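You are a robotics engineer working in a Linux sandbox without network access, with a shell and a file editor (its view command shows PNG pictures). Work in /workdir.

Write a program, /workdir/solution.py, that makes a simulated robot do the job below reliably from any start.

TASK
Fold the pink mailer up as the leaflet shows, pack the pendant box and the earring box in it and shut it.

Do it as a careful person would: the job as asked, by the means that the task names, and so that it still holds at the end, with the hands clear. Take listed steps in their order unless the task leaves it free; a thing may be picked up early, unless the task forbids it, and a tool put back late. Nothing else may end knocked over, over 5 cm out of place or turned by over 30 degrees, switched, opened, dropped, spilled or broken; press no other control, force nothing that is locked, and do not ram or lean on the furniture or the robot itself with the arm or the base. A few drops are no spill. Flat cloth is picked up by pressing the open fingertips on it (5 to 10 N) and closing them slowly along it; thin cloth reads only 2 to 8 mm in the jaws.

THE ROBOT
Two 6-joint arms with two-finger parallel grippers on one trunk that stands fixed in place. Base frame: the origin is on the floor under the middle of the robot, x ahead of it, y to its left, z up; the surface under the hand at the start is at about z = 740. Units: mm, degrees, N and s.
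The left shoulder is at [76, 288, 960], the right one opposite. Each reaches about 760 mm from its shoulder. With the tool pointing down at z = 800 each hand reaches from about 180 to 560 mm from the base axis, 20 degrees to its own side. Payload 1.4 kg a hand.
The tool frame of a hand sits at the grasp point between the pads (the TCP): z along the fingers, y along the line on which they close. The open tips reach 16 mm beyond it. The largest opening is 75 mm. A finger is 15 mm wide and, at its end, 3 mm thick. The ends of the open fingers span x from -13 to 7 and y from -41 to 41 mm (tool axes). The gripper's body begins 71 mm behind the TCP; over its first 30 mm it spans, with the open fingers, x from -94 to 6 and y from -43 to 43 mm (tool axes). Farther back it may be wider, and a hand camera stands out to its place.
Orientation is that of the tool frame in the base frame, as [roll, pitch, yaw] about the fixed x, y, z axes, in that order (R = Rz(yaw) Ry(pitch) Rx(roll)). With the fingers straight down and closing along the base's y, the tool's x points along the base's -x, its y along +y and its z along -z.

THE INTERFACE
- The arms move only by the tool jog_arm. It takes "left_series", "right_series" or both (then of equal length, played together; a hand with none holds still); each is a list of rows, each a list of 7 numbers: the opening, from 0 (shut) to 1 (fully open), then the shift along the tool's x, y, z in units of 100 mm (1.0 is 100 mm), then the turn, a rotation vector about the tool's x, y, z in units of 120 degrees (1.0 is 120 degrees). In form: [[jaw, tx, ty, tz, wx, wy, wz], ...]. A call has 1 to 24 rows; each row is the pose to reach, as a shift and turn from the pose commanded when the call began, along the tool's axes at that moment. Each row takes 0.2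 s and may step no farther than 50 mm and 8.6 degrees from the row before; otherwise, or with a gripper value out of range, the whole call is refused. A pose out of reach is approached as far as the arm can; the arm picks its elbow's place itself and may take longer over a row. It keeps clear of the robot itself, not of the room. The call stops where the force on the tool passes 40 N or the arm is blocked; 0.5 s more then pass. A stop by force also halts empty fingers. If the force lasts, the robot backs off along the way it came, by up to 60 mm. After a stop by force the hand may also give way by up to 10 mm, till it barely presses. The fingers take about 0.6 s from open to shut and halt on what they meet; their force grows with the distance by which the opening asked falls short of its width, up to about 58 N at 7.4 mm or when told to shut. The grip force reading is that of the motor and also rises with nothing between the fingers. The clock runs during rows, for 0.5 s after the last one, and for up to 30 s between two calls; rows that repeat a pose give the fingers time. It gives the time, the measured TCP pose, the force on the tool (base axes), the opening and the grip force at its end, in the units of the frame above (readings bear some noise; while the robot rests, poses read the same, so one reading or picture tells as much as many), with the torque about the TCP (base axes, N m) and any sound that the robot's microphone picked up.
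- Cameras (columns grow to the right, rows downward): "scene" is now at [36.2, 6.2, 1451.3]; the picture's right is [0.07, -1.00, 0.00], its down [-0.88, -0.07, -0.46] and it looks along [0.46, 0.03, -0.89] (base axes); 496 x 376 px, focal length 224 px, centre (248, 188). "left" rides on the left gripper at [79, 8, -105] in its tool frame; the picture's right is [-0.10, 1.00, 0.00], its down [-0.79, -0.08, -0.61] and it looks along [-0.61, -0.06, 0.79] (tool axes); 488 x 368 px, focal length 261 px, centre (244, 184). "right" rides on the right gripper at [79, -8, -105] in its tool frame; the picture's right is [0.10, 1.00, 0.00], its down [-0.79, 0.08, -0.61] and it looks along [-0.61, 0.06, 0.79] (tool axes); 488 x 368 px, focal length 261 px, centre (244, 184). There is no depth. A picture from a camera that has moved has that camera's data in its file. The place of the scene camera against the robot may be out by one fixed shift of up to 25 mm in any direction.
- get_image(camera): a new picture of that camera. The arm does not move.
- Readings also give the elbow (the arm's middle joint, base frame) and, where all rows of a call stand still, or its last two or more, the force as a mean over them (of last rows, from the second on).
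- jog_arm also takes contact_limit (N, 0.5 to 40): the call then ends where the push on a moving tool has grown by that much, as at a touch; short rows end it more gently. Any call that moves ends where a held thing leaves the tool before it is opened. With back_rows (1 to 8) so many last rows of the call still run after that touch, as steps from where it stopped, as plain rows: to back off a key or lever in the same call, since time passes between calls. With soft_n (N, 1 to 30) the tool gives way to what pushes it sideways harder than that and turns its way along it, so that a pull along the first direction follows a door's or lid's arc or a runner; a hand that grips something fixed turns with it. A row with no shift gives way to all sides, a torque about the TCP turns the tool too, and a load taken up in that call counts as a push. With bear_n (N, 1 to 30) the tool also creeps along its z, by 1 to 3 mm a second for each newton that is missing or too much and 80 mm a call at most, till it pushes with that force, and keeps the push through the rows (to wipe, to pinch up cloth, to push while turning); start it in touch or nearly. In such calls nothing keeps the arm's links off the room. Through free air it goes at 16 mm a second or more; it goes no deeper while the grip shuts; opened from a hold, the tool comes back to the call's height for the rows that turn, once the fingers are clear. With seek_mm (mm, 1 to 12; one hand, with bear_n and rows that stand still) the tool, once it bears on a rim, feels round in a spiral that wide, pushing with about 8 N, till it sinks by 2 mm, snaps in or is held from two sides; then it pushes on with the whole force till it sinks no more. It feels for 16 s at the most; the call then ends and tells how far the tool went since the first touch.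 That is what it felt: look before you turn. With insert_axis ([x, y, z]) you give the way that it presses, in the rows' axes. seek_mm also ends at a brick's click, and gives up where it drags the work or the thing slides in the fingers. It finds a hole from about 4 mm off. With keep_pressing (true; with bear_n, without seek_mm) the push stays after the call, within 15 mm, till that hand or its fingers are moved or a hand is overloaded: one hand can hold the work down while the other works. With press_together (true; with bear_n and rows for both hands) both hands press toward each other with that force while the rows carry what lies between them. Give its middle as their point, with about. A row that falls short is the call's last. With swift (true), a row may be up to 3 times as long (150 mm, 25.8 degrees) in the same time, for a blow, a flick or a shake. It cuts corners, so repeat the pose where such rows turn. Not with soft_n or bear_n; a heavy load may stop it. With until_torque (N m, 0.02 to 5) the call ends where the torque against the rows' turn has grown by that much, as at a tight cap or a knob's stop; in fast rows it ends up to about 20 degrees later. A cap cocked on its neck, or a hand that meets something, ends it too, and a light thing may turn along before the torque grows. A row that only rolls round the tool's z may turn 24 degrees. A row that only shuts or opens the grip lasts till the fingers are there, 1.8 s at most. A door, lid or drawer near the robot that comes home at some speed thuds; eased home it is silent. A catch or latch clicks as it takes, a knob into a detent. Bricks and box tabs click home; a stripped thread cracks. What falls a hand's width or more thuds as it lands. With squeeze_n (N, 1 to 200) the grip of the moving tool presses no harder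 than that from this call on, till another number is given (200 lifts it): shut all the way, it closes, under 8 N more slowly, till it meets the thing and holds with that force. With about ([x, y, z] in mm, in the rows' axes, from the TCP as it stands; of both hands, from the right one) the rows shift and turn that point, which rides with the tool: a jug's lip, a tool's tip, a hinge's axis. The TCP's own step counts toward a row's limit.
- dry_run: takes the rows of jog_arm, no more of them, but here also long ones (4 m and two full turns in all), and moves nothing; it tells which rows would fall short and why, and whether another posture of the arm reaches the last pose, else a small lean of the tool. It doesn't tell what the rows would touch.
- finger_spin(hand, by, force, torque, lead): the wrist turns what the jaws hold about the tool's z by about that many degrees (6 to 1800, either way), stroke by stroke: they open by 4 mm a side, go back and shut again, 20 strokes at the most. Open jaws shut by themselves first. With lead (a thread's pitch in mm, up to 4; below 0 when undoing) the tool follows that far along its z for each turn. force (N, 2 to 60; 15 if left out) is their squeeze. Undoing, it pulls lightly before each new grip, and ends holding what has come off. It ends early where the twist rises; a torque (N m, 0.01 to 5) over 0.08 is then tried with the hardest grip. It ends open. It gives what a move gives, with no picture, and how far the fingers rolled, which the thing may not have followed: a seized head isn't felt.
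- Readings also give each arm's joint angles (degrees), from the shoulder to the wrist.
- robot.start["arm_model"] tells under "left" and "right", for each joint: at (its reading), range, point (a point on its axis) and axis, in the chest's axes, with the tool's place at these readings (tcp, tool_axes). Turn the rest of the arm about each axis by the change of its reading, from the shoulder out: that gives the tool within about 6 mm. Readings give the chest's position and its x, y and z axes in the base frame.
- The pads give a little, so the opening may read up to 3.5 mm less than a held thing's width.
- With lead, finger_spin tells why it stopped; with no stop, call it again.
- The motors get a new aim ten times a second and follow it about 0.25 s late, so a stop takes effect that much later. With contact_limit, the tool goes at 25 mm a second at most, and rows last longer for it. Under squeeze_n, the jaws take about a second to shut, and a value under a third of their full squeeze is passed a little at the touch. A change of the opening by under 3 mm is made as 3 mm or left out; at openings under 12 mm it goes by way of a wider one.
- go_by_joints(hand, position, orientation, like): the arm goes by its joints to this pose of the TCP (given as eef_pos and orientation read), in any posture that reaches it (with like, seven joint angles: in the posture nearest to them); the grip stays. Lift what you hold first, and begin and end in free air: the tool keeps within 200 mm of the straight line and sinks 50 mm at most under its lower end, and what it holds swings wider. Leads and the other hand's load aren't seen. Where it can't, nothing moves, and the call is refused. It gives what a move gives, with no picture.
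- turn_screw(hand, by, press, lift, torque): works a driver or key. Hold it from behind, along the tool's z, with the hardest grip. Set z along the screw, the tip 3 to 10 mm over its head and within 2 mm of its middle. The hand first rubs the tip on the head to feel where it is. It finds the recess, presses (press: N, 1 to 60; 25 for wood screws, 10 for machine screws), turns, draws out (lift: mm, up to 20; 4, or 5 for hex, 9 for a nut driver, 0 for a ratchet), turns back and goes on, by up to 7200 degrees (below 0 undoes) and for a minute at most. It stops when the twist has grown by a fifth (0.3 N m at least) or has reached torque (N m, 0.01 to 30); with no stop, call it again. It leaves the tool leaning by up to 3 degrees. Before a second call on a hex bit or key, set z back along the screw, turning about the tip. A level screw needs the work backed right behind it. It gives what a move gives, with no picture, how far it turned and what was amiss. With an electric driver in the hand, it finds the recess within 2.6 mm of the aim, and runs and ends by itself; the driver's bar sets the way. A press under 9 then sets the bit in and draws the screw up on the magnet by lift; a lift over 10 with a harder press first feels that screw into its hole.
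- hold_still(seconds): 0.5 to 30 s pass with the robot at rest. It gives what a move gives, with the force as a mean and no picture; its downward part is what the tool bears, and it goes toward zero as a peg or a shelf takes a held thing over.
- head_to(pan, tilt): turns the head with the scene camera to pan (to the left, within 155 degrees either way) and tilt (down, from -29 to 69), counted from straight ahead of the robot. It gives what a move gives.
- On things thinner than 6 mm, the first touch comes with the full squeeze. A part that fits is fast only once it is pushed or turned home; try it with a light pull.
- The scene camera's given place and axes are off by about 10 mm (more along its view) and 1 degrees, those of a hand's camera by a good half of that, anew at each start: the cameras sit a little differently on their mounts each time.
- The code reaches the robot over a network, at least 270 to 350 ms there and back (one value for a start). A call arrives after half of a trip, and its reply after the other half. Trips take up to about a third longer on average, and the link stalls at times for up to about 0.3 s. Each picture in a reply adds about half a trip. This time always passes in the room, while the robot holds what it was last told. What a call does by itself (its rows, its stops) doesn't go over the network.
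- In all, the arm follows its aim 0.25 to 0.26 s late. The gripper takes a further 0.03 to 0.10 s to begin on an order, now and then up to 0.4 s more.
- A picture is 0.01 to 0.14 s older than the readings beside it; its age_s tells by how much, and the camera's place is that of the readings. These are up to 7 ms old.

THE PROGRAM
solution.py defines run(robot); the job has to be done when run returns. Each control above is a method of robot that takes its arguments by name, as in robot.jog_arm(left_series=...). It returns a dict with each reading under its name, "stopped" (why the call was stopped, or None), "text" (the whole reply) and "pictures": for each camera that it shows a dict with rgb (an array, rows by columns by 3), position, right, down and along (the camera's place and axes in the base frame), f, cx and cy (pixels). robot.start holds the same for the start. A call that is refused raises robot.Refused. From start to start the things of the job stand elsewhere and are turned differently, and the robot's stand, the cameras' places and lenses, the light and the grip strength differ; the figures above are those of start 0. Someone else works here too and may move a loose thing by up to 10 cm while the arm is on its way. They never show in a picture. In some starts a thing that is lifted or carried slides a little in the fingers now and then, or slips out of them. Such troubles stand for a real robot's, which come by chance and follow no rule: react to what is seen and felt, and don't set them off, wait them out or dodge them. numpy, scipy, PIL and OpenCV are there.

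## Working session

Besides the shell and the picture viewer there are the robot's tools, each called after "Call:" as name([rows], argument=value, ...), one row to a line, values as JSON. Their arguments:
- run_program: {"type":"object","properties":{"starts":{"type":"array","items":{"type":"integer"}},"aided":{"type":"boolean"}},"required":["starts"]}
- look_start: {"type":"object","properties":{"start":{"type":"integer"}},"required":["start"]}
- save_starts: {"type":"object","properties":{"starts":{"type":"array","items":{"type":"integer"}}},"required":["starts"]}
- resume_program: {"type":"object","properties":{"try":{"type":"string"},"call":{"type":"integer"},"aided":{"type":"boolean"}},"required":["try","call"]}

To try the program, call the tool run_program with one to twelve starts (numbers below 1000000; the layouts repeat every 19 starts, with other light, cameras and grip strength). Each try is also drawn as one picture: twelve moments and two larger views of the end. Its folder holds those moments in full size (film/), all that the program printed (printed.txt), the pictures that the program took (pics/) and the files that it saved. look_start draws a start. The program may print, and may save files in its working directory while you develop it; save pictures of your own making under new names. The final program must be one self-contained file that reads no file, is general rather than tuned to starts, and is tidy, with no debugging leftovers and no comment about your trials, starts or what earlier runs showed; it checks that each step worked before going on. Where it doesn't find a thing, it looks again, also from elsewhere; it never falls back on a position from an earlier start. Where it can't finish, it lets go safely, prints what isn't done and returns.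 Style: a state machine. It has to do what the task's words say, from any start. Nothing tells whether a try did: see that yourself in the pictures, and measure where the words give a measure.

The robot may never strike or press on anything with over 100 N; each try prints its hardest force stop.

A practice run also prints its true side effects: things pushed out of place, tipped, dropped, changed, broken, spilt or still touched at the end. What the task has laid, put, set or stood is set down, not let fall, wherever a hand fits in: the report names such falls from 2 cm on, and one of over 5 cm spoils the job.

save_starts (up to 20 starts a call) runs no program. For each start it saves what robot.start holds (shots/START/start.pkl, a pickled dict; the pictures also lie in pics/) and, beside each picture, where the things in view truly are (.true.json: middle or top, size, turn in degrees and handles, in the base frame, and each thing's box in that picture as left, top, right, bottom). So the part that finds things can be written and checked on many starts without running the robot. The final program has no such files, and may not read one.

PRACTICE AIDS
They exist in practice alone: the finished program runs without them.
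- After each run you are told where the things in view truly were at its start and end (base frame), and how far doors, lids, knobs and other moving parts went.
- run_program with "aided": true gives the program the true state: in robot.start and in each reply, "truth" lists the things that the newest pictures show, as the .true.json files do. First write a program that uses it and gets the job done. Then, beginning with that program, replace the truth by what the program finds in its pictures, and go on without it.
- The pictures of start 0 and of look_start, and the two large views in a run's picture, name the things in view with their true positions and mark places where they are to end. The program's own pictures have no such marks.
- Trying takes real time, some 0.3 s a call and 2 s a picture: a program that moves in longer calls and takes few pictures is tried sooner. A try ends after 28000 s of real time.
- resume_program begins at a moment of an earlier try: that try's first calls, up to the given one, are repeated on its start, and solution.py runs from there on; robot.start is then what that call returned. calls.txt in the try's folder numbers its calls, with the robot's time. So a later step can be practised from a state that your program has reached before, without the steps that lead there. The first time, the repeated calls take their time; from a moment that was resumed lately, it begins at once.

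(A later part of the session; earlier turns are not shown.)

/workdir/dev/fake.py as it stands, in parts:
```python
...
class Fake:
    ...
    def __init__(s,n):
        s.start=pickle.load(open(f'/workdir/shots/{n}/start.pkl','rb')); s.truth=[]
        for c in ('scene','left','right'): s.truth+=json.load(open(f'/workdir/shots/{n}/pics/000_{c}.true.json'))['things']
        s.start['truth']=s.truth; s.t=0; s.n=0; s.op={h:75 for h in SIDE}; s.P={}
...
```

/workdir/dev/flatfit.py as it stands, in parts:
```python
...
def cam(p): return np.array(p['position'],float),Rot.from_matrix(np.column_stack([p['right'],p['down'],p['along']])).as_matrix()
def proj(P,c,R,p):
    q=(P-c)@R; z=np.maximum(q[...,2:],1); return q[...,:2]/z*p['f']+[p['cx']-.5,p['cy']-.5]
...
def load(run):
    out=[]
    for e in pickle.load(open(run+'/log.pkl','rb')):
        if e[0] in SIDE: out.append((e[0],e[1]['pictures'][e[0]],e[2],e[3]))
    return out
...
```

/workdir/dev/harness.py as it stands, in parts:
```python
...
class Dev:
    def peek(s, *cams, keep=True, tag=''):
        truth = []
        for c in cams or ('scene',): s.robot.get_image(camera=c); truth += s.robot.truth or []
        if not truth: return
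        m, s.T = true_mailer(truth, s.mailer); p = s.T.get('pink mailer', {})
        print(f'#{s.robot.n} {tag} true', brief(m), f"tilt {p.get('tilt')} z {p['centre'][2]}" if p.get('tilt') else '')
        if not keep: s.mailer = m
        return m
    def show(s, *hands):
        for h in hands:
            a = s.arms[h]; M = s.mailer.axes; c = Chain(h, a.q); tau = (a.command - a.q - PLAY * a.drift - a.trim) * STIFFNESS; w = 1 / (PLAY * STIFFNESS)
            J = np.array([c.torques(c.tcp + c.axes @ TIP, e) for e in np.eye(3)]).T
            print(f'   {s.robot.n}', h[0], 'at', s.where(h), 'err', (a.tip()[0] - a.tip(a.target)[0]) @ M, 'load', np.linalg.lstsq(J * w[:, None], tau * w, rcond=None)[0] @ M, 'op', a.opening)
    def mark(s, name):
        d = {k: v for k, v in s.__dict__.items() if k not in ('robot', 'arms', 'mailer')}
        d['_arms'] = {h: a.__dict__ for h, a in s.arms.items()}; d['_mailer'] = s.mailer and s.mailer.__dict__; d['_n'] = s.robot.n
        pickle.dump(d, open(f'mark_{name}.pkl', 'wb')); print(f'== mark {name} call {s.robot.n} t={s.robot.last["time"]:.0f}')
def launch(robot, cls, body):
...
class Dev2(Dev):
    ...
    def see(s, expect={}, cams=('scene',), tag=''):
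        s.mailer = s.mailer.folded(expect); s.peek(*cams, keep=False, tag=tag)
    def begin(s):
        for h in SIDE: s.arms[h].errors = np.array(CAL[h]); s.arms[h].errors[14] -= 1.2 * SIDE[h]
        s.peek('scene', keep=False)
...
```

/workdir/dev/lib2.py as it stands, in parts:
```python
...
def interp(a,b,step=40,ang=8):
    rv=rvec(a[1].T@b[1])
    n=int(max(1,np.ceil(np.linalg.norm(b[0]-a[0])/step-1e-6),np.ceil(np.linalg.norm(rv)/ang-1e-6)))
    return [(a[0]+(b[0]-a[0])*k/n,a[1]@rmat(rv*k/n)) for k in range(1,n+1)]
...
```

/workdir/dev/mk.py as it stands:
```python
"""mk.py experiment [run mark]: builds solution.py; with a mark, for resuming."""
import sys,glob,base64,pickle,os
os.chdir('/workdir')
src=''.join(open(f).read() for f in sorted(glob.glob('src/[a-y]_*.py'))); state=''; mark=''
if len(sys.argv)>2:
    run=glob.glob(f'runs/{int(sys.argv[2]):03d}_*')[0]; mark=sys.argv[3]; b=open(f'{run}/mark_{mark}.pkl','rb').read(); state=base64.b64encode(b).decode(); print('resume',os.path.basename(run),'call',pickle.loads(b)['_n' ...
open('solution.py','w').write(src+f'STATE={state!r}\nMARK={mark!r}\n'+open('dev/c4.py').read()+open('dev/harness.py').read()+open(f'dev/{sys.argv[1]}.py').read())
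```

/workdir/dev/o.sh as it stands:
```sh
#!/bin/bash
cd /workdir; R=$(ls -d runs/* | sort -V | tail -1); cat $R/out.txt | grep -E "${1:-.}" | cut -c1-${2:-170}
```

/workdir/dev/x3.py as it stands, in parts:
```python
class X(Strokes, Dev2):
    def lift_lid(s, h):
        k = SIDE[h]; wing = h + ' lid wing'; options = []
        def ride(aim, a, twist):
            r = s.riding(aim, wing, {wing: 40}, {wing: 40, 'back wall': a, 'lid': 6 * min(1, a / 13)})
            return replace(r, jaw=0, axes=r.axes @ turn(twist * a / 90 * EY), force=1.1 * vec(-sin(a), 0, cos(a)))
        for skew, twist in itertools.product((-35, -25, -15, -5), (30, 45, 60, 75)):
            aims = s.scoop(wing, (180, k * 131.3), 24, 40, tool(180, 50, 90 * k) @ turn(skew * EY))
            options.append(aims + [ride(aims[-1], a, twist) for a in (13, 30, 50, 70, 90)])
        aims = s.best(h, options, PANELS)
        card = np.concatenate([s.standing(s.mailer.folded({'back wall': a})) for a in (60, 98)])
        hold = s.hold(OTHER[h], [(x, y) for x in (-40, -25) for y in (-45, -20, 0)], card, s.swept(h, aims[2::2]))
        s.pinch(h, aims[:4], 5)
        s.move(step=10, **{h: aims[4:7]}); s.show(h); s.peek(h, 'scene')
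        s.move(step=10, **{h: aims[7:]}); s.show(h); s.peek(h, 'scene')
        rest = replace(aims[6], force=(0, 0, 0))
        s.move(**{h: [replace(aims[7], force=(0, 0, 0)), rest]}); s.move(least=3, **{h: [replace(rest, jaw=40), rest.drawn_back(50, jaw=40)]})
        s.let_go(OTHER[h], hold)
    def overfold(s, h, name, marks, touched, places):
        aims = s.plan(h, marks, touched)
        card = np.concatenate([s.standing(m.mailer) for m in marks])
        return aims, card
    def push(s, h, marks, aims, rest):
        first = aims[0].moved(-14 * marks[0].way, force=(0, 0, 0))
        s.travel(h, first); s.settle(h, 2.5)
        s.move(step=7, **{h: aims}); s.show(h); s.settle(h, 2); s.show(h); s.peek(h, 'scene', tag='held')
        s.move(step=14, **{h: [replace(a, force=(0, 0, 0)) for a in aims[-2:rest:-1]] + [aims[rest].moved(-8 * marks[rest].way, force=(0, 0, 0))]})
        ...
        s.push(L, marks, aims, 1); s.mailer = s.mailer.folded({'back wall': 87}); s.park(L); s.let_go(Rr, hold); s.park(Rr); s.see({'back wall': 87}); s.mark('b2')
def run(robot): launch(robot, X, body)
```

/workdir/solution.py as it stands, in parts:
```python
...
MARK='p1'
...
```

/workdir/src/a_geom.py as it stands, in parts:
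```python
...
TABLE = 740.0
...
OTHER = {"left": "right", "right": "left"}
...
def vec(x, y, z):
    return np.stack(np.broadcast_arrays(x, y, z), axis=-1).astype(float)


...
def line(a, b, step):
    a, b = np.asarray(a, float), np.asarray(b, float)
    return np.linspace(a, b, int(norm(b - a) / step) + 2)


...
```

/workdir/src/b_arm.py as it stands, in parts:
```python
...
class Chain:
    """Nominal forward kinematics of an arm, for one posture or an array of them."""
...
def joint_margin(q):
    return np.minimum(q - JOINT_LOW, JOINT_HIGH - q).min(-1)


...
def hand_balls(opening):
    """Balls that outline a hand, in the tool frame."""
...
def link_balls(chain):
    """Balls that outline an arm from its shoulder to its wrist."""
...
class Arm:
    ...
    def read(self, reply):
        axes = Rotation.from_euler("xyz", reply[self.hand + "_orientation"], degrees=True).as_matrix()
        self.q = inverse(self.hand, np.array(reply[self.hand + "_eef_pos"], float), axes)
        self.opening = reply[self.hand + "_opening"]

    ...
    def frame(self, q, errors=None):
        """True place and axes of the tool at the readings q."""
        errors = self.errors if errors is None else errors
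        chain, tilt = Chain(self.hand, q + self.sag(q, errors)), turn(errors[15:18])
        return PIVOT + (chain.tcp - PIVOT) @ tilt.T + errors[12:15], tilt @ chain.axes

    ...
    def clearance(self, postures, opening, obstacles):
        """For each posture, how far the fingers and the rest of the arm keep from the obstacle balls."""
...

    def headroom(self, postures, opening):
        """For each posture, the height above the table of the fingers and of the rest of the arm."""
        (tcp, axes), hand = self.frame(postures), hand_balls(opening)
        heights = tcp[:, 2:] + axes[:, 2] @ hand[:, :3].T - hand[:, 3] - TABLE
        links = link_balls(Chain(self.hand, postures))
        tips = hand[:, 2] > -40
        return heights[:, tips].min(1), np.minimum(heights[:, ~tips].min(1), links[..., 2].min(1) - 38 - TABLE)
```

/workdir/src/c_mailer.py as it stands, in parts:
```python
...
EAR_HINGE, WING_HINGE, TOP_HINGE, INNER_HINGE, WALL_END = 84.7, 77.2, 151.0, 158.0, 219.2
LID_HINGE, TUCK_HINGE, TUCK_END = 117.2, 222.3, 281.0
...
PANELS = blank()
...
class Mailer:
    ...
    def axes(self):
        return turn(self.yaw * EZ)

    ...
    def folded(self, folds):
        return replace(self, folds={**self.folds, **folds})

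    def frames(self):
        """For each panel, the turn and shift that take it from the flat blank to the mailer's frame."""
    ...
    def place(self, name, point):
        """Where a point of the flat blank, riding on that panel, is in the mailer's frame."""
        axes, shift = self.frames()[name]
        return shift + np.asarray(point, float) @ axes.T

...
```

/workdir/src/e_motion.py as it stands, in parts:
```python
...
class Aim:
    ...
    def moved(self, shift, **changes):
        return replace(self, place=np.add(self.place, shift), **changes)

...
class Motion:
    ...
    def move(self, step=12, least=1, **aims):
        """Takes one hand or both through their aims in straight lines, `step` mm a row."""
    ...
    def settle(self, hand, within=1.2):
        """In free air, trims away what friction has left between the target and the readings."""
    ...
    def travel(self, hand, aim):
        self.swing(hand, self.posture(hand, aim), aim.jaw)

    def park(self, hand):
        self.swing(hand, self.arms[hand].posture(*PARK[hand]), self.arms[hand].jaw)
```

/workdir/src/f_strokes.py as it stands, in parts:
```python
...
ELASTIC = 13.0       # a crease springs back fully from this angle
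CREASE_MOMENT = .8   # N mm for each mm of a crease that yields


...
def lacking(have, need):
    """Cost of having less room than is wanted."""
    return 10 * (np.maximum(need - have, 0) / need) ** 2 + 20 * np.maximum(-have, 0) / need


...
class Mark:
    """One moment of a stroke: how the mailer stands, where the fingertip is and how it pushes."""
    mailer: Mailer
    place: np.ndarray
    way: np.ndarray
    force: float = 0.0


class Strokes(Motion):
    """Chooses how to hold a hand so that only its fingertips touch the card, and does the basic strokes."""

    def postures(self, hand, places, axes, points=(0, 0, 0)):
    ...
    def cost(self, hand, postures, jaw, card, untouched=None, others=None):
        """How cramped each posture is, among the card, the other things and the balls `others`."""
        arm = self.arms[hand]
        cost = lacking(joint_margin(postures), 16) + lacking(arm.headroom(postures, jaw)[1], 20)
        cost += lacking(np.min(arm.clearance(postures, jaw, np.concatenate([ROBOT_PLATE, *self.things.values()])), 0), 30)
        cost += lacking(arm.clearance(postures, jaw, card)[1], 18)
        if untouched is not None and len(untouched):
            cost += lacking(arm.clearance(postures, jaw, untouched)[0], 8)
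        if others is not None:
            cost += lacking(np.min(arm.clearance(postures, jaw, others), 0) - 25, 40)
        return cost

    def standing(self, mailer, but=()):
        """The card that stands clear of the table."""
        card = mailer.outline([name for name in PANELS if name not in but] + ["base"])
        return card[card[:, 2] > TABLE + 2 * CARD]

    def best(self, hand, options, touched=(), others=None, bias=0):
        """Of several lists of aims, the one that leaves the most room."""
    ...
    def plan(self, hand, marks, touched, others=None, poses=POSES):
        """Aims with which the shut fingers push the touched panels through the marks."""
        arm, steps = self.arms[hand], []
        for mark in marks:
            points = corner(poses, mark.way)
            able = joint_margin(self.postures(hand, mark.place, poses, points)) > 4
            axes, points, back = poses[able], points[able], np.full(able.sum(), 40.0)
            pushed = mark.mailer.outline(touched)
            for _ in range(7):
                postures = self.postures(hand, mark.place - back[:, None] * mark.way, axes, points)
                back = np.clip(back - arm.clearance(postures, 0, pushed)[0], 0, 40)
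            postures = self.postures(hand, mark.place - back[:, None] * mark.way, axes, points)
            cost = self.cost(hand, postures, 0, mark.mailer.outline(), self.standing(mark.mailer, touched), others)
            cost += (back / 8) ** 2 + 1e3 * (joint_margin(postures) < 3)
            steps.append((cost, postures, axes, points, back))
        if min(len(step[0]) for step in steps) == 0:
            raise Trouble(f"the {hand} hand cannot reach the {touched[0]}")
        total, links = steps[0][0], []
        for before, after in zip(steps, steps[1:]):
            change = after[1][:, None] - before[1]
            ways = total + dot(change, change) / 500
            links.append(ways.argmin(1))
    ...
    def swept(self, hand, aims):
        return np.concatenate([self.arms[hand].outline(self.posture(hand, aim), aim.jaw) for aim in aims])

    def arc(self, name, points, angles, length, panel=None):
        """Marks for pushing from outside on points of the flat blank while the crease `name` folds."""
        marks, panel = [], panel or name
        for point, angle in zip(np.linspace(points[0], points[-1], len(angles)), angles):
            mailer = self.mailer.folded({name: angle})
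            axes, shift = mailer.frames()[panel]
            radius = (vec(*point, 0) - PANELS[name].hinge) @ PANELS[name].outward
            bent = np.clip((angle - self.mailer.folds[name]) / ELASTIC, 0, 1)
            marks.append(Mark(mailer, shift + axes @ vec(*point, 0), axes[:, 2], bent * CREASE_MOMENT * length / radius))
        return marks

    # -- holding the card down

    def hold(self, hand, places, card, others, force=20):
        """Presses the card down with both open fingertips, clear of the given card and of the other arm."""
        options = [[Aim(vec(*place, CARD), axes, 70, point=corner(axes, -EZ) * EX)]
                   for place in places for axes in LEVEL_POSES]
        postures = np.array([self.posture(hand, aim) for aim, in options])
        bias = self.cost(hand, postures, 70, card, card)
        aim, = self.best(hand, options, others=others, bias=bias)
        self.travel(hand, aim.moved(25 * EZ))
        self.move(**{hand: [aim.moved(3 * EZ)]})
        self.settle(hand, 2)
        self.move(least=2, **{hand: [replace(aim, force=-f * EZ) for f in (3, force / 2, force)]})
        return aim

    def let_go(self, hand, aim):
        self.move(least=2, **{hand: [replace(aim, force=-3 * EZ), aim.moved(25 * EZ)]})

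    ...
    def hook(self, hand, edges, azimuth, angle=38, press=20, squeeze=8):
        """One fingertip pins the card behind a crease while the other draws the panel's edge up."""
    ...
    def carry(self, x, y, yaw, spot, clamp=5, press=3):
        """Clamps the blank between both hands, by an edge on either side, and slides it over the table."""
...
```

View /workdir/v/a.png

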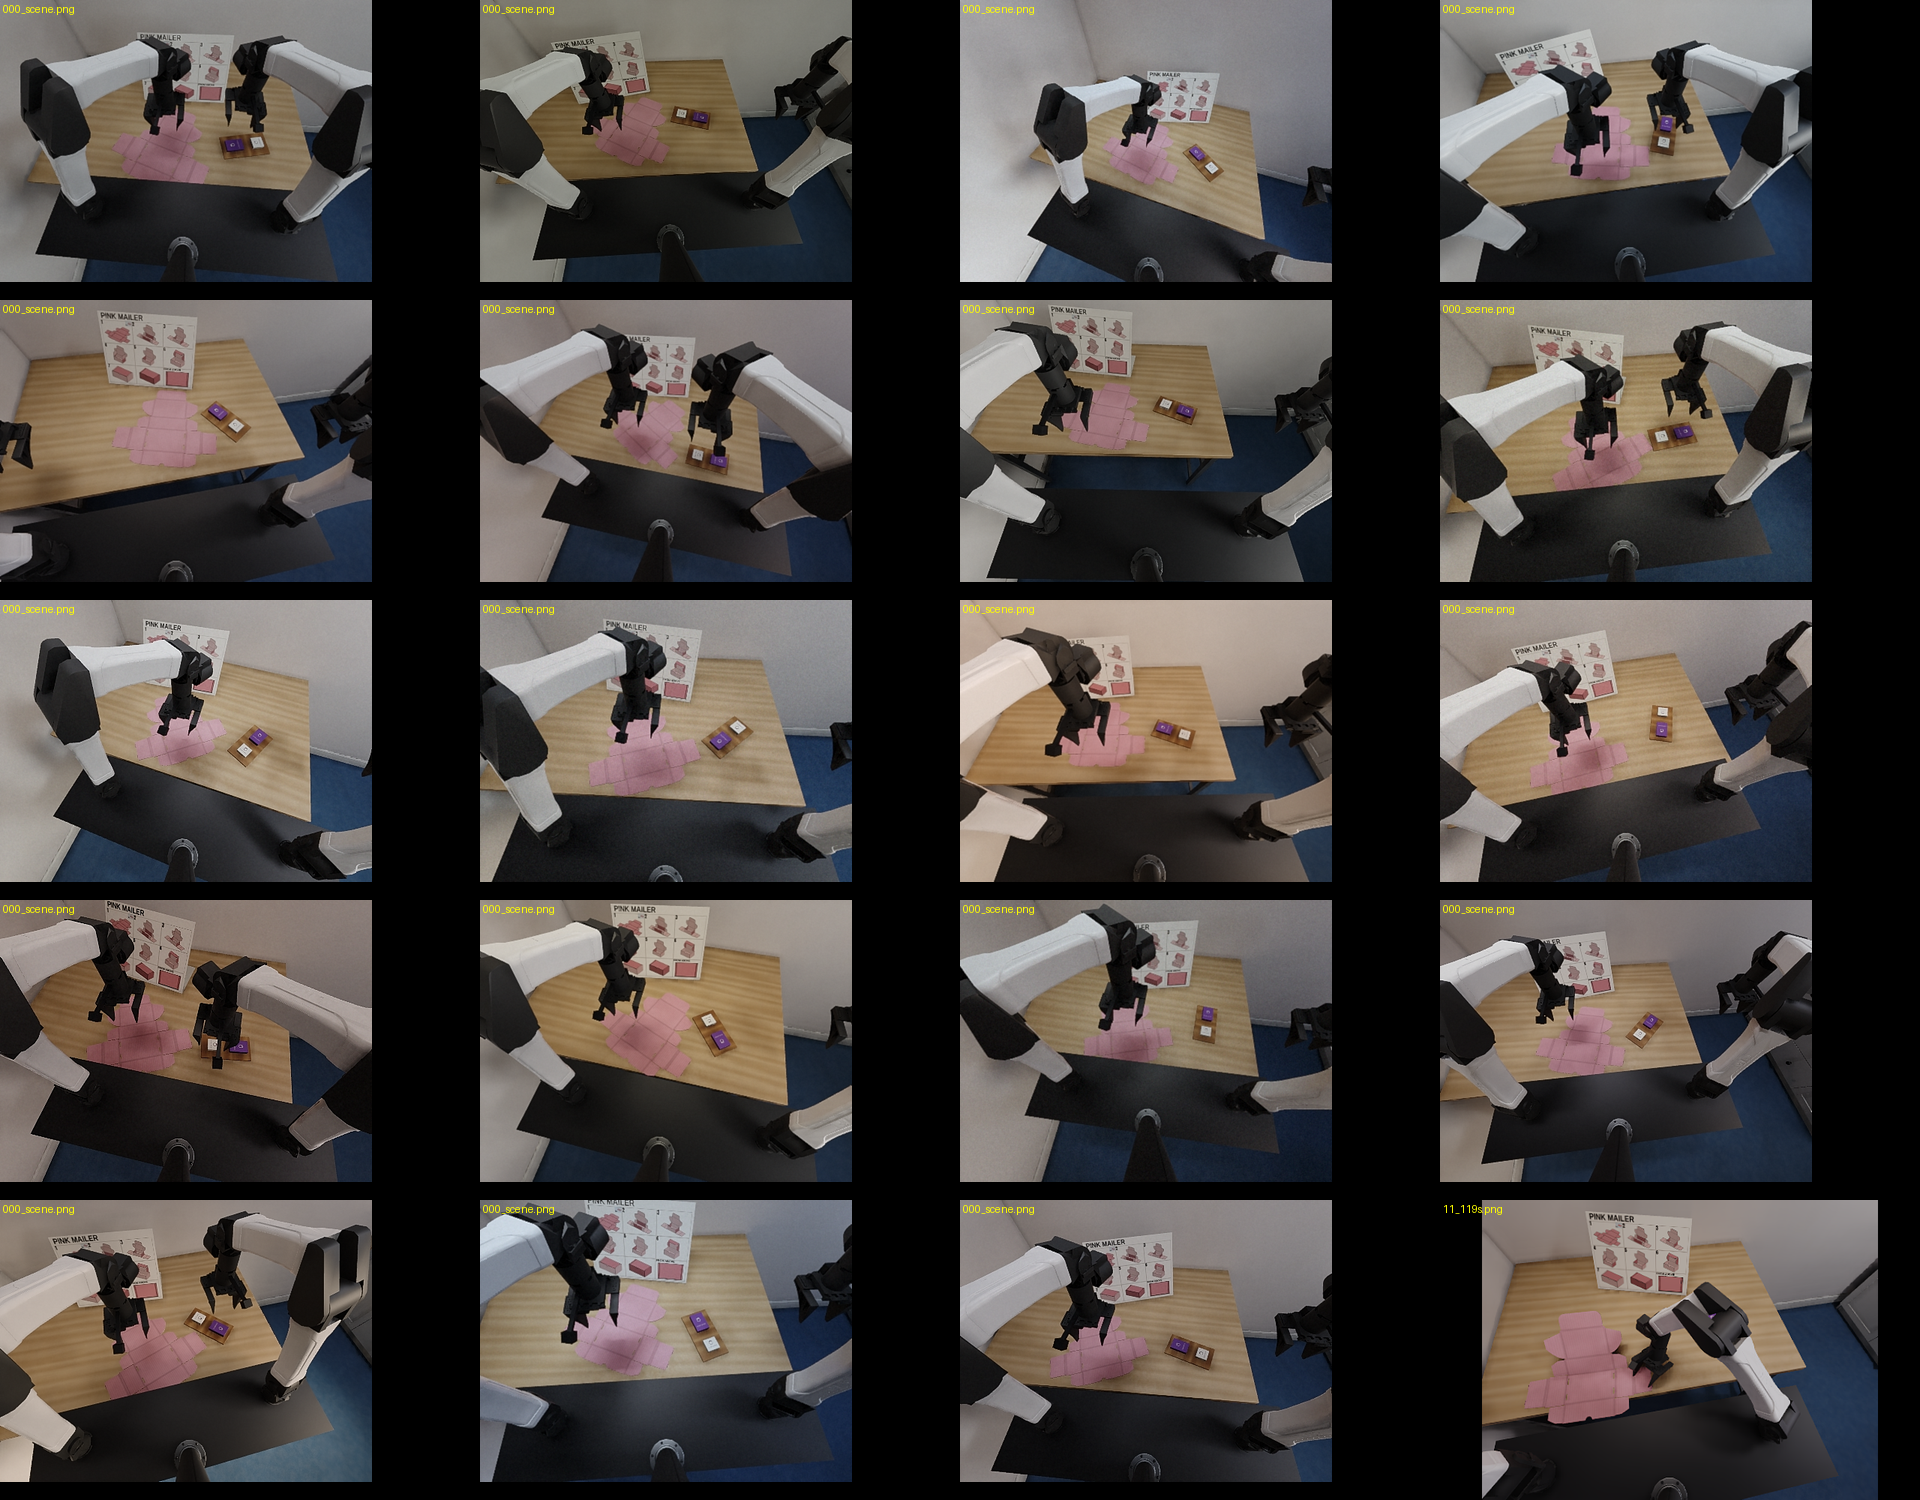

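```bash
cd /workdir; cat > dev/top3.py <<'EOF'
from flatfit import *
import json
ims=[]
for n in range(19):
    st=pickle.load(open(f'shots/{n}/start.pkl','rb')); p=st['pictures']['scene']; c,R=cam(p)
    X,Y=np.meshgrid(np.arange(1100,100,-4.),np.arange(900,-750,-4.),indexing='ij')
    u=proj(np.stack([X,Y,X*0+740],-1),c,R,p).astype('f4'); im=cv2.remap(p['rgb'],u[...,0],u[...,1],cv2.INTER_LINEAR)
    for g in (600,700,800,0,-500): cv2.line(im,((900-g)//4,0),((900-g)//4,250),(0,255,255) if g!=700 else (255,0,0))
    for g in (400,600): cv2.line(im,(0,(1100-g)//4),(412,(1100-g)//4),(0,255,255))
    cv2.putText(im,str(n),(380,20),0,.6,(255,255,0),2); ims.append(im)
ims.append(im*0)
cv2.imwrite('v/a.png',np.vstack([np.hstack(ims[i:i+4]) for i in range(0,20,4)])[...,::-1])
EOF
python3 dev/top3.py
```

```text
(no output)
```

View /workdir/v/a.png

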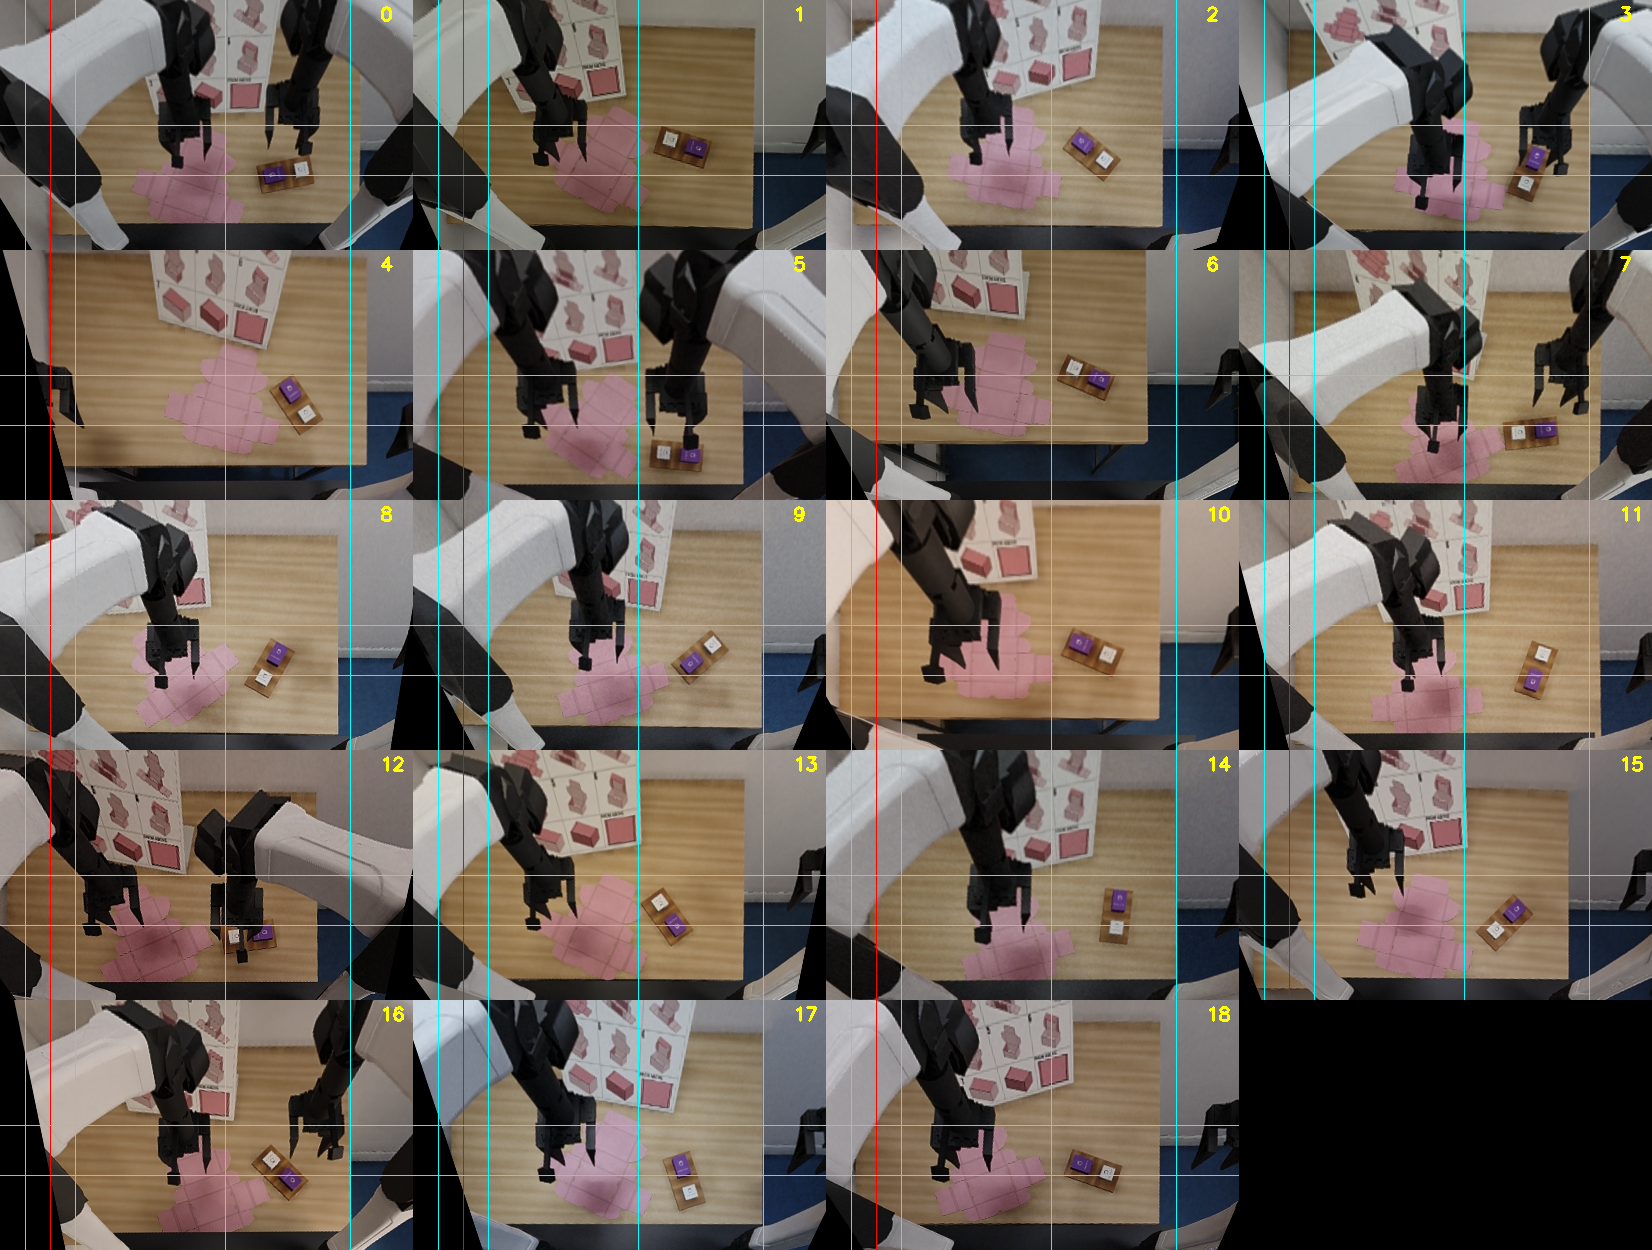

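```bash
cd /workdir; python3 - <<'EOF'
p='src/b_arm.py'; s=open(p).read()
a=s.index('    def headroom')
s=s[:a]+'''    def headroom(self, postures, opening):
        """For each posture, how far the fingers and the rest of the arm keep from the table and the room's sides."""
        (tcp, axes), hand = self.frame(postures), hand_balls(opening)
        links = link_balls(Chain(self.hand, postures))
        centres = np.concatenate([tcp[:, None] + hand[:, :3] @ axes.transpose(0, 2, 1), links[..., :3]], 1)
        room = np.minimum(centres[..., 2] - TABLE, ROOM_SIDE - np.abs(centres[..., 1])) - np.r_[hand[:, 3], links[0, :, 3]]
        tips = np.r_[hand[:, 2] > -40, np.zeros(links.shape[1], bool)]
        return room[:, tips].min(1), room[:, ~tips].min(1)


'''
s=s.replace("PIVOT = ","ROOM_SIDE = 660.0                                # the arms keep within this of the robot's middle\nPIVOT = ")
open(p,'w').write(s)
p='dev/x3.py'; s=open(p).read()
s=s.replace("def run(robot)","""    if MARK in ('', 'p1', 'wing', 'b1', 'b2'):
        s.carry(410, 240, 0, (0, WALL_END)); s.see(); s.mark('p2')
def run(robot)""")
open(p,'w').write(s)
EOF
python3 dev/mk.py x3 27 b1; time python3 dev/fake.py 4; cat /tmp/out.txt | cut -c1-300
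```

```text
resume 027_start4 call 45
fake end 18 calls 62 s
plan l cost [10. 3.4 1.2 0. 0. 0. 0. ] ['c225 l46 t90', 'c210 l46 t90', 'c180 l46 t90', 'c180 l55 t90', 'c180 l55 t90', 'c180 l55 t90', 'c180 l55 t90'] jm [12 16 20 18 24 30 37] back [22 11 5 0 0 0 0]
plan r cost 0.0 ['c135 l30 t315'] jm [30] [ 0. -185. 3.]
53 l at [-13.7 38.9 32.1] err [-0. 0. 0.] load [-0.6 0. -1.8] op 0.0
53 l at [-13.7 38.9 32.1] err [-0. 0. 0.] load [-0.6 0. -1.8] op 0.0
== mark b2 call 60 t=44
plan l cost 0.0 ['c180 l11 t90', 'c182 l11 t92'] jm [51 40] [ 0. 220.7 0. ]
plan r cost 0.1 ['c180 l11 t270', 'c182 l11 t272'] jm [64 48] [ 0. -220.7 0. ]
64 l at [-0. 220.7 0. ] err [0. 0. 0.] load [0. -6.8 -3.1] op 0.0
64 r at [ -0.1 -220.8 -0. ] err [-0. -0. 0.] load [0. 6.8 -3.3] op 0.0
65 l at [-0.1 220.7 0. ] err [-0. 0. -0.] load [3.1 -5.5 -3.3] op 0.0
65 r at [ -0.1 -220.8 -0. ] err [0. 0. -0.] load [3.1 5.8 -3.4] op 0.0
== mark p2 call 67 t=62
real	0m4.731s
user	0m4.032s
sys	0m0.893s
```

Call:
resume_program(try="027_start4", call=45, aided=true)

```text
start 4: the program ran to its end; ended at 176 s after 26 calls; force stops 0; side effects: none; picture: runs/028_start4/film.png
truly, at the start (base frame, mm): pink mailer middle [424.0, -25.0, 741.0], turned -105.0 degrees; pendant box middle [517.0, -282.0, 757.0], turned -56.0 degrees; pink mailer inside top [428.0, -26.0, 743.0], turned -105.0 degrees; earring box middle [430.0, -341.0, 757.0], turned -56.0 degrees; pink mailer left inner wall middle [472.0, 158.0, 741.0], turned to 0.0 degrees (shut 90.0, open 0.0); pink mailer left front ear middle [370.0, 101.0, 741.0], turned to -0.0 degrees (shut 90.0, open 0.0); pink mailer left wall top middle [463.0, 125.0, 741.0], turned to 0.0 degrees (shut 90.0, open 0.0); pink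 mailer left outer wall middle [454.0, 91.0, 741.0], turned to -0.0 degrees (shut 90.0, open 0.0); order board middle [476.0, -310.0, 744.0], turned -56.0 degrees; pink mailer right inner wall middle [376.0, -208.0, 741.0], turned to 0.0 degrees (shut 90.0, open 0.0); pink mailer right wall top middle [384.0, -175.0, 741.0], turned to 0.0 degrees (shut 90.0, open 0.0); pink mailer front wall middle [341.0, -3.0, 741.0], turned to 0.0 degrees (shut 90.0, open 0.0)
truly, at the end (base frame, mm): pink mailer middle [398.0, 235.0, 741.0], turned -90.0 degrees; pink mailer inside top [402.0, 235.0, 743.0], turned -90.0 degrees; earring box middle [430.0, -341.0, 757.0], turned -56.0 degrees; pink mailer right inner wall middle [398.0, 46.0, 742.0], turned to 0.1 degrees (shut 90.0, open 0.0); pink mailer left inner wall middle [398.0, 424.0, 742.0], turned to -0.0 degrees (shut 90.0, open 0.0); pink mailer right wall top middle [398.0, 80.0, 742.0], turned to -0.1 degrees (shut 90.0, open 0.0); pink mailer left wall top middle [398.0, 390.0, 742.0], turned to 0.0 degrees (shut 90.0, open 0.0); pink mailer right outer wall middle [398.0, 115.0, 742.0], turned to 0.0 degrees (shut 90.0, open 0.0); pink mailer left outer wall middle [398.0, 355.0, 742.0], turned to 0.3 degrees (shut 90.0, open 0.0); pink mailer right back ear middle [461.0, 126.0, 770.0], turned to -11.0 degrees (shut 90.0, open 0.0); pink mailer left back ear middle [461.0, 343.0, 770.0], turned to -11.0 degrees (shut 90.0, open 0.0); pink mailer right lid wing middle [464.0, 134.0, 856.0], turned to 0.1 degrees (shut 90.0, open 0.0); pink mailer left lid wing middle [456.0, 333.0, 857.0], turned to 20.4 degrees (shut 90.0, open 0.0); pink mailer right front ear middle [314.0, 126.0, 742.0], turned to 1.2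 degrees (shut 90.0, open 0.0); pink mailer left front ear middle [314.0, 344.0, 742.0], turned to 0.1 degrees (shut 90.0, open 0.0); pink mailer back wall middle [457.0, 235.0, 773.0], turned to 80.4 degrees (shut 90.0, open 0.0)
truly, parts that move: pink mailer left inner wall turns from 90 (shut) to 0 (open) degrees: 0 at the start, 0 to 0 on the way, -0 at the end; pink mailer left front ear turns from 90 (shut) to 0 (open) degrees: -0 at the start, -0 to 0.1 on the way, 0.1 at the end; pink mailer left wall top turns from 90 (shut) to 0 (open) degrees: 0 at the start, 0 to 0 on the way, 0 at the end; pink mailer left outer wall turns from 90 (shut) to 0 (open) degrees: -0 at the start, -0 to 0.3 on the way, 0.3 at the end; pink mailer right inner wall turns from 90 (shut) to 0 (open) degrees: 0 at the start, 0 to 0.7 on the way, 0.1 at the end; pink mailer right wall top turns from 90 (shut) to 0 (open) degrees: 0 at the start, -0.6 to 0 on the way, -0.1 at the end; pink mailer front wall turns from 90 (shut) to 0 (open) degrees: 0 at the start, -0.8 to 0 on the way, -0 at the end; pink mailer right back ear turns from 90 (shut) to 0 (open) degrees: 0.2 at the start, -27.8 to 0.2 on the way, -11 at the end
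```

```bash
cd /workdir; dev/o.sh . 220
```

```text
plan l cost [10. 3.4 1.2 0. 0. 0. 0. ] ['c225 l46 t90', 'c210 l46 t90', 'c180 l46 t90', 'c180 l55 t90', 'c180 l55 t90', 'c180 l55 t90', 'c180 l55 t90'] jm [12 16 20 18 24 30 37] back [22 11 5 0 0 0 0]
plan r cost 0.0 ['c135 l30 t315'] jm [30] [ 0. -185. 3.]
53 l at [-9.6 36.8 47.7] err [4.1 -2. 15.7] load [-1.4 -3.8 -8. ] op 0.0
57 l at [-13.3 34.9 38. ] err [0.4 -4. 5.9] load [-0.7 0.7 -3.1] op 0.0
#59 held true 313.8 235.1 -1.9 bw=148 L=18 lbe=-28 lw=20 rbe=-28
#64 true 313.7 235.0 -1.9 bw=86 L=8 lbe=-11 lw=20
== mark b2 call 64 t=157
plan l cost 0.0 ['c180 l11 t90', 'c182 l11 t92'] jm [51 40] [ 0. 220.7 0. ]
plan r cost 0.1 ['c180 l11 t270', 'c182 l11 t272'] jm [64 48] [ 0. -220.7 0. ]
68 l at [ 0.5 213.6 0.9] err [0.6 -7. 0.9] load [-0.7 -5.6 -3. ] op 0.0
68 r at [ -1.6 -222.7 1. ] err [-1.5 -1.9 1.1] load [0.3 7.5 -4. ] op 0.0
69 l at [-8.3 213.5 0.6] err [-8.3 -7.2 0.5] load [4. -4.7 -3.4] op 0.0
69 r at [-16.3 -223.5 1.4] err [-16.2 -2.8 1.5] load [4.8 5.9 -4.2] op 0.0
#71 true 397.9 234.9 -0.0 bw=80 L=8 lbe=-11 lw=20 rbe=-11
== mark p2 call 71 t=176
```

```bash
cd /workdir; python3 - <<'EOF'
p='src/f_strokes.py'; s=open(p).read()
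a=s.index('    def arc(self'); b=s.index('    # -- holding the card down')
s=s[:a]+'''    def mark_on(self, name, angle, point, moment, panel=None):
        """The mark for pushing from outside on a point of the flat blank, with the crease `name` at that angle."""
        mailer = self.mailer.folded({name: angle})
        axes, shift = mailer.frames()[panel or name]
        radius = (vec(*point, 0) - PANELS[name].hinge) @ PANELS[name].outward
        bent = np.clip((angle - self.mailer.folds[name]) / ELASTIC, 0, 1)
        return Mark(mailer, shift + axes @ vec(*point, 0), axes[:, 2], bent * moment / radius)

'''+s[b:]
s=s.replace("CREASE_MOMENT = .8   # N mm for each mm of a crease that yields\n","")
open(p,'w').write(s)
p='dev/x3.py'; s=open(p).read()
a=s.index('    def overfold'); 
s=s[:a]+'''    def push(s, h, marks, aims, rest, more=()):
        first = aims[0].moved(-14 * marks[0].way, force=(0, 0, 0))
        s.travel(h, first); s.settle(h, 2.5)
        s.move(step=7, **{h: aims}); s.show(h); s.peek(h, 'scene', tag='held')
        for f in more:
            s.move(least=3, **{h: [replace(aims[-1], force=f * marks[-1].way)]}); s.show(h); s.peek(h, 'scene', tag=f'held {f}')
        s.move(step=14, **{h: [replace(a, force=(0, 0, 0)) for a in aims[-2:rest:-1]] + [aims[rest].moved(-8 * marks[rest].way, force=(0, 0, 0))]})
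def body(s):
    go = [not MARK]
    def stage(name):
        if not go[0]: go[0] = name == MARK; return False
        stage.last = name; return True
    if stage('p1'):
        s.begin(); s.carry(305, 240, 0, (78, 135)); s.see(); s.mark('p1')
    if stage('wing'):
        s.park(Rr)
        s.hook(L, [(180, 131.3)], 90); s.see({'left lid wing': 11}, (L, 'scene')); s.mark('wing')
    if stage('b1'):
        s.park(L); s.lift_lid(L); s.see({'back wall': 48, 'left lid wing': 18}, (L, Rr, 'scene')); s.park(L); s.mark('b1')
    if stage('b2'):
        b = s.mailer.folds['back wall']; assert b > 25
        wall = lambda a: np.interp(a, [130, 160], [140, 500])
        marks = [s.mark_on('back wall', a, p, wall(a), 'lid') for a, p in ((b, (175, 68)), (b + 15, (170, 65)), (75, (150, 55)), (95, (125, 40)), (115, (108, 30)), (135, (108, 25)), (157, (108, 25)))]
        aims = s.plan(L, marks, ['lid', 'back wall', 'left lid wing', 'left back ear'])
        hold = s.hold(Rr, [(0, -y) for y in (175, 185)], np.concatenate([s.standing(m.mailer) for m in marks]), s.swept(L, aims))
        s.push(L, marks, aims, 1, (12, 15)); s.mailer = s.mailer.folded({'back wall': 87}); s.park(L); s.let_go(Rr, hold); s.park(Rr); s.see(cams=('scene', L)); s.mark('b2')
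    if stage('p2'):
        s.carry(420, 240, 0, (0, WALL_END)); s.see(); s.mark('p2')
    if stage('f1'):
        s.park(Rr)
        s.hook(L, [(-LID_HINGE, y) for y in (-45, 45)], 180, 26, 23, 10); s.see({'front wall': 11}, (L, 'scene')); s.mark('f1')
    if stage('f2'):
        f = s.mailer.folds['front wall']; assert f > 4
        wall = lambda a: np.interp(a, [130, 160], [140, 500]); marks = []; Y = -35
        for a, N, up in ((f, 1, 0), (f + 3, 4, .5), (f + 15, 3.5, 1), (55, 2.5, .5)):
            m = s.mailer.folded({'front wall': a}); e = m.place('front wall', (-LID_HINGE, Y, 0)); e[2] = max(2, e[2] - 10)
            marks.append(Mark(m, e, vec(N, 0, up) / np.hypot(N, up), np.hypot(N, up)))
        marks += [s.mark_on('front wall', a, (-106, Y), wall(a)) for a in (80, 105, 130, 157)]
        aims = s.plan(L, marks, ['front wall'])
        hold = s.hold(Rr, [(0, -y) for y in (165, 175, 185)], np.concatenate([s.standing(m.mailer) for m in marks]), s.swept(L, aims))
        s.push(L, marks, aims, 3, (12, 15)); s.mailer = s.mailer.folded({'front wall': 87}); s.park(L); s.see(cams=('scene', L)); s.held = hold; s.mark('f2')
def run(robot): launch(robot, X, body)
'''
open(p,'w').write(s)
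EOF
python3 dev/mk.py x3 27 b1; time python3 dev/fake.py 4; cat /tmp/out.txt | cut -c1-300 | grep -v " at "
```

```text
resume 027_start4 call 45
FAILED ^^^^^
  File "solution.py", line 560, in swing
    for q in self.route(hand, goal, max(jaw, arm.jaw)):
             ~~~~~~~~~~^^^^^^^^^^^^^^^^^^^^^^^^^^^^^^^
  File "solution.py", line 552, in route
    raise Trouble(f"the {hand} hand finds no free way")
sol.Trouble: the left hand finds no free way

fake end 4 calls 10 s
plan l cost [9.2 4.6 4.8 0.4 0. 0. 0. ] ['c225 l55 t90', 'c210 l46 t90', 'c195 l46 t90', 'c165 l24 t60', 'c150 l24 t30', 'c150 l24 t30', 'c150 l24 t30'] jm [3 14 22 27 24 28 33] back [13 14 7 0 0 0 0]
plan r cost 0.0 ['c135 l30 t315'] jm [30] [ 0. -185. 3.]
recent call last): File "solution.py", line 863, in launch try: body(job) ~~~~^^^^^ File "solution.py", line 925, in body s.push(L, marks, aims, 1, (12, 15)); s.mailer = s.mailer.folded({'back wall': 87}); s.park(L); s.let_go(Rr, hold); s.park(Rr); s.see(cams=('scene', L)); s.mark('b2') ~~~~~~^^^^^^
real	0m5.010s
user	0m4.204s
sys	0m0.950s
```

```bash
cd /workdir; python3 - <<'EOF'
p='src/f_strokes.py'; s=open(p).read()
s=s.replace("    force: float = 0.0\n","    force: float = 0.0\n    gap: float = 0.0     # how far the fingers keep from the card\n\n    def ahead(self, gap=10):\n        return replace(self, place=self.place - gap * self.way, force=0, gap=gap)\n")
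s=s.replace("back - arm.clearance(postures, 0, pushed)[0], 0, 40)","back - arm.clearance(postures, 0, pushed)[0] + .7 * mark.gap, 0, 40)")
s=s.replace("cost = lacking(joint_margin(postures), 16) +","cost = 3 * lacking(joint_margin(postures), 16) +")
open(p,'w').write(s)
p='dev/x3.py'; s=open(p).read()
s=s.replace("""        first = aims[0].moved(-14 * marks[0].way, force=(0, 0, 0))
        s.travel(h, first); s.settle(h, 2.5)
        s.move(step=7, **{h: aims})""","""        s.travel(h, aims[0]); s.settle(h, 2.5)
        s.move(step=7, **{h: aims[1:]})""")
s=s.replace("        aims = s.plan(L, marks, ['lid'","        marks[0] = marks[0].ahead(); aims = s.plan(L, marks, ['lid'").replace("        aims = s.plan(L, marks, ['front","        marks[0] = marks[0].ahead(); aims = s.plan(L, marks, ['front")
open(p,'w').write(s)
EOF
python3 dev/mk.py x3 27 b1; time python3 dev/fake.py 4; cat /tmp/out.txt | cut -c1-300 | grep -v " at "
```

```text
resume 027_start4 call 45
fake end 41 calls 122 s
plan l cost [12.1 4.8 4.8 0.4 0. 0. 0. ] ['c225 l46 t90', 'c210 l46 t90', 'c195 l46 t90', 'c165 l24 t60', 'c150 l24 t30', 'c150 l24 t30', 'c150 l24 t30'] jm [12 14 22 27 24 28 33] back [20 14 7 0 0 0 0]
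plan r cost 0.0 ['c135 l30 t315'] jm [30] [ 0. -185. 3.]
== mark b2 call 67 t=47
plan l cost 0.0 ['c180 l11 t90', 'c182 l11 t92'] jm [51 38] [ 0. 220.7 0. ]
plan r cost 0.1 ['c180 l11 t270', 'c182 l11 t272'] jm [64 46] [ 0. -220.7 0. ]
== mark p2 call 74 t=65
plan l cost 0.0 ['c90 l2 t180', 'c90 l24 t360'] jm [47 28] [-47.2 -45. 3. ]
== mark f1 call 86 t=86
plan l cost [0.3 0.1 0.1 0. 0.1 0. 0. 0. ] ['c75 l0 t180', 'c75 l0 t180', 'c75 l0 t180', 'c75 l12 t210', 'c75 l12 t210', 'c75 l12 t210', 'c75 l12 t210', 'c75 l12 t210'] jm [36 38 40 40 45 45 43 41] back [2 3 3 0 2 0 0 0]
plan r cost 31.6 ['c120 l30 t300'] jm [24] [ 0. -185. 3.]
== mark f2 call 106 t=122
real	0m8.264s
user	0m6.879s
sys	0m1.583s
```

```bash
cd /workdir; python3 - <<'EOF'
p='src/f_strokes.py'; s=open(p).read()
s=s.replace('''    def hold(self, hand, places, card, others, force=20):
        """Presses the card down with both open fingertips, clear of the given card and of the other arm."""''','''    def holding(self, hand, places, card, others):
        """An aim that sets both open fingertips on the card, clear of the given card and of the other arm."""''')
s=s.replace('''        aim, = self.best(hand, options, others=others, bias=bias)
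''','''        return self.best(hand, options, others=others, bias=bias)[0]

    def hold(self, hand, aim, force=22):
''')
open(p,'w').write(s)
p='dev/x3.py'; s=open(p).read()
s=s.replace("hold = s.hold(OTHER[h], [(x, y) for x in (-40, -25) for y in (-45, -20, 0)], card, s.swept(h, aims[2::2]))","hold = s.hold(OTHER[h], s.holding(OTHER[h], [(x, y) for x in (-50, -35) for y in (-45, -20, 0)], card, s.swept(h, aims[2::2])))")
s=s.replace("""hold = s.hold(Rr, [(0, -y) for y in (175, 185)], np.concatenate([s.standing(m.mailer) for m in marks]), s.swept(L, aims))""","""hold = s.hold(Rr, s.holding(Rr, [(0, -y) for y in (175, 185)], np.concatenate([s.standing(m.mailer) for m in marks]), s.swept(L, aims)))""")
s=s.replace("""hold = s.hold(Rr, [(0, -y) for y in (165, 175, 185)], np.concatenate([s.standing(m.mailer) for m in marks]), s.swept(L, aims))""","""hold = s.holding(Rr, [(0, -y) for y in (165, 175, 185)], np.concatenate([s.standing(m.mailer) for m in marks]), s.swept(L, aims))
        aims = s.plan(L, marks, ['front wall'], s.swept(Rr, [hold])); s.hold(Rr, hold)""")
open(p,'w').write(s)
EOF
python3 dev/mk.py x3 27 b1; time python3 dev/fake.py 4; cat /tmp/out.txt | cut -c1-300 | grep -v " at " | tail -4
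```

```text
resume 027_start4 call 45
fake end 40 calls 121 s
plan l cost [0.3 0.1 0.1 0. 0.1 0. 0. 0. ] ['c75 l0 t180', 'c75 l0 t180', 'c75 l0 t180', 'c75 l12 t210', 'c75 l12 t210', 'c75 l12 t210', 'c75 l12 t210', 'c75 l12 t210'] jm [36 38 40 40 45 45 43 41] back [2 3 3 0 2 0 0 0]
plan r cost 31.6 ['c120 l30 t300'] jm [24] [ 0. -185. 3.]
plan l cost [0.3 0.5 0.5 0.1 0.2 0. 0. 0.2] ['c270 l12 t60', 'c270 l12 t90', 'c270 l12 t90', 'c270 l12 t120', 'c270 l24 t120', 'c270 l24 t120', 'c270 l24 t120', 'c270 l24 t120'] jm [23 23 24 22 27 26 25 25] back [5 6 6 3 4 0 0 0]
== mark f2 call 105 t=121
real	0m10.693s
user	0m8.884s
sys	0m1.997s
```

```bash
cd /workdir; python3 - <<'EOF'
p='src/f_strokes.py'; s=open(p).read()
s=s.replace("    gap: float = 0.0     # how far the fingers keep from the card\n","    gap: float = 0.0     # how far the fingers keep from the card\n    slack: float = 8.0   # how far the tip may stay short of its place because the finger's flank touches first\n")
s=s.replace("cost += (back / 8) ** 2","cost += (back / mark.slack) ** 2")
open(p,'w').write(s)
p='dev/x3.py'; s=open(p).read()
s=s.replace("np.hypot(N, up)))\n","np.hypot(N, up), slack=1 if a < 50 else 3))\n")
open(p,'w').write(s)
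EOF
python3 dev/mk.py x3 27 b1; time python3 dev/fake.py 4; cat /tmp/out.txt | cut -c1-300 | grep -v " at " | tail -4
```

```text
resume 027_start4 call 45
fake end 41 calls 123 s
plan l cost [3.3 2.5 1.6 0. 0. 0. 0. 0. ] ['c75 l12 t90', 'c45 l0 t180', 'c45 l0 t180', 'c60 l12 t120', 'c60 l12 t150', 'c60 l12 t150', 'c60 l12 t150', 'c60 l12 t150'] jm [30 17 17 26 27 25 23 22] back [2 1 0 1 0 0 0 0]
plan r cost 6.7 ['c135 l30 t315'] jm [21] [ 0. -185. 3.]
plan l cost [3.3 2.5 1.6 0. 0. 0. 0. 0. ] ['c75 l12 t90', 'c45 l0 t180', 'c45 l0 t180', 'c60 l12 t120', 'c60 l24 t120', 'c75 l36 t120', 'c90 l46 t120', 'c90 l46 t120'] jm [30 17 17 26 20 28 28 31] back [2 1 0 1 2 0 0 0]
== mark f2 call 106 t=123
real	0m9.987s
user	0m8.368s
sys	0m1.817s
```

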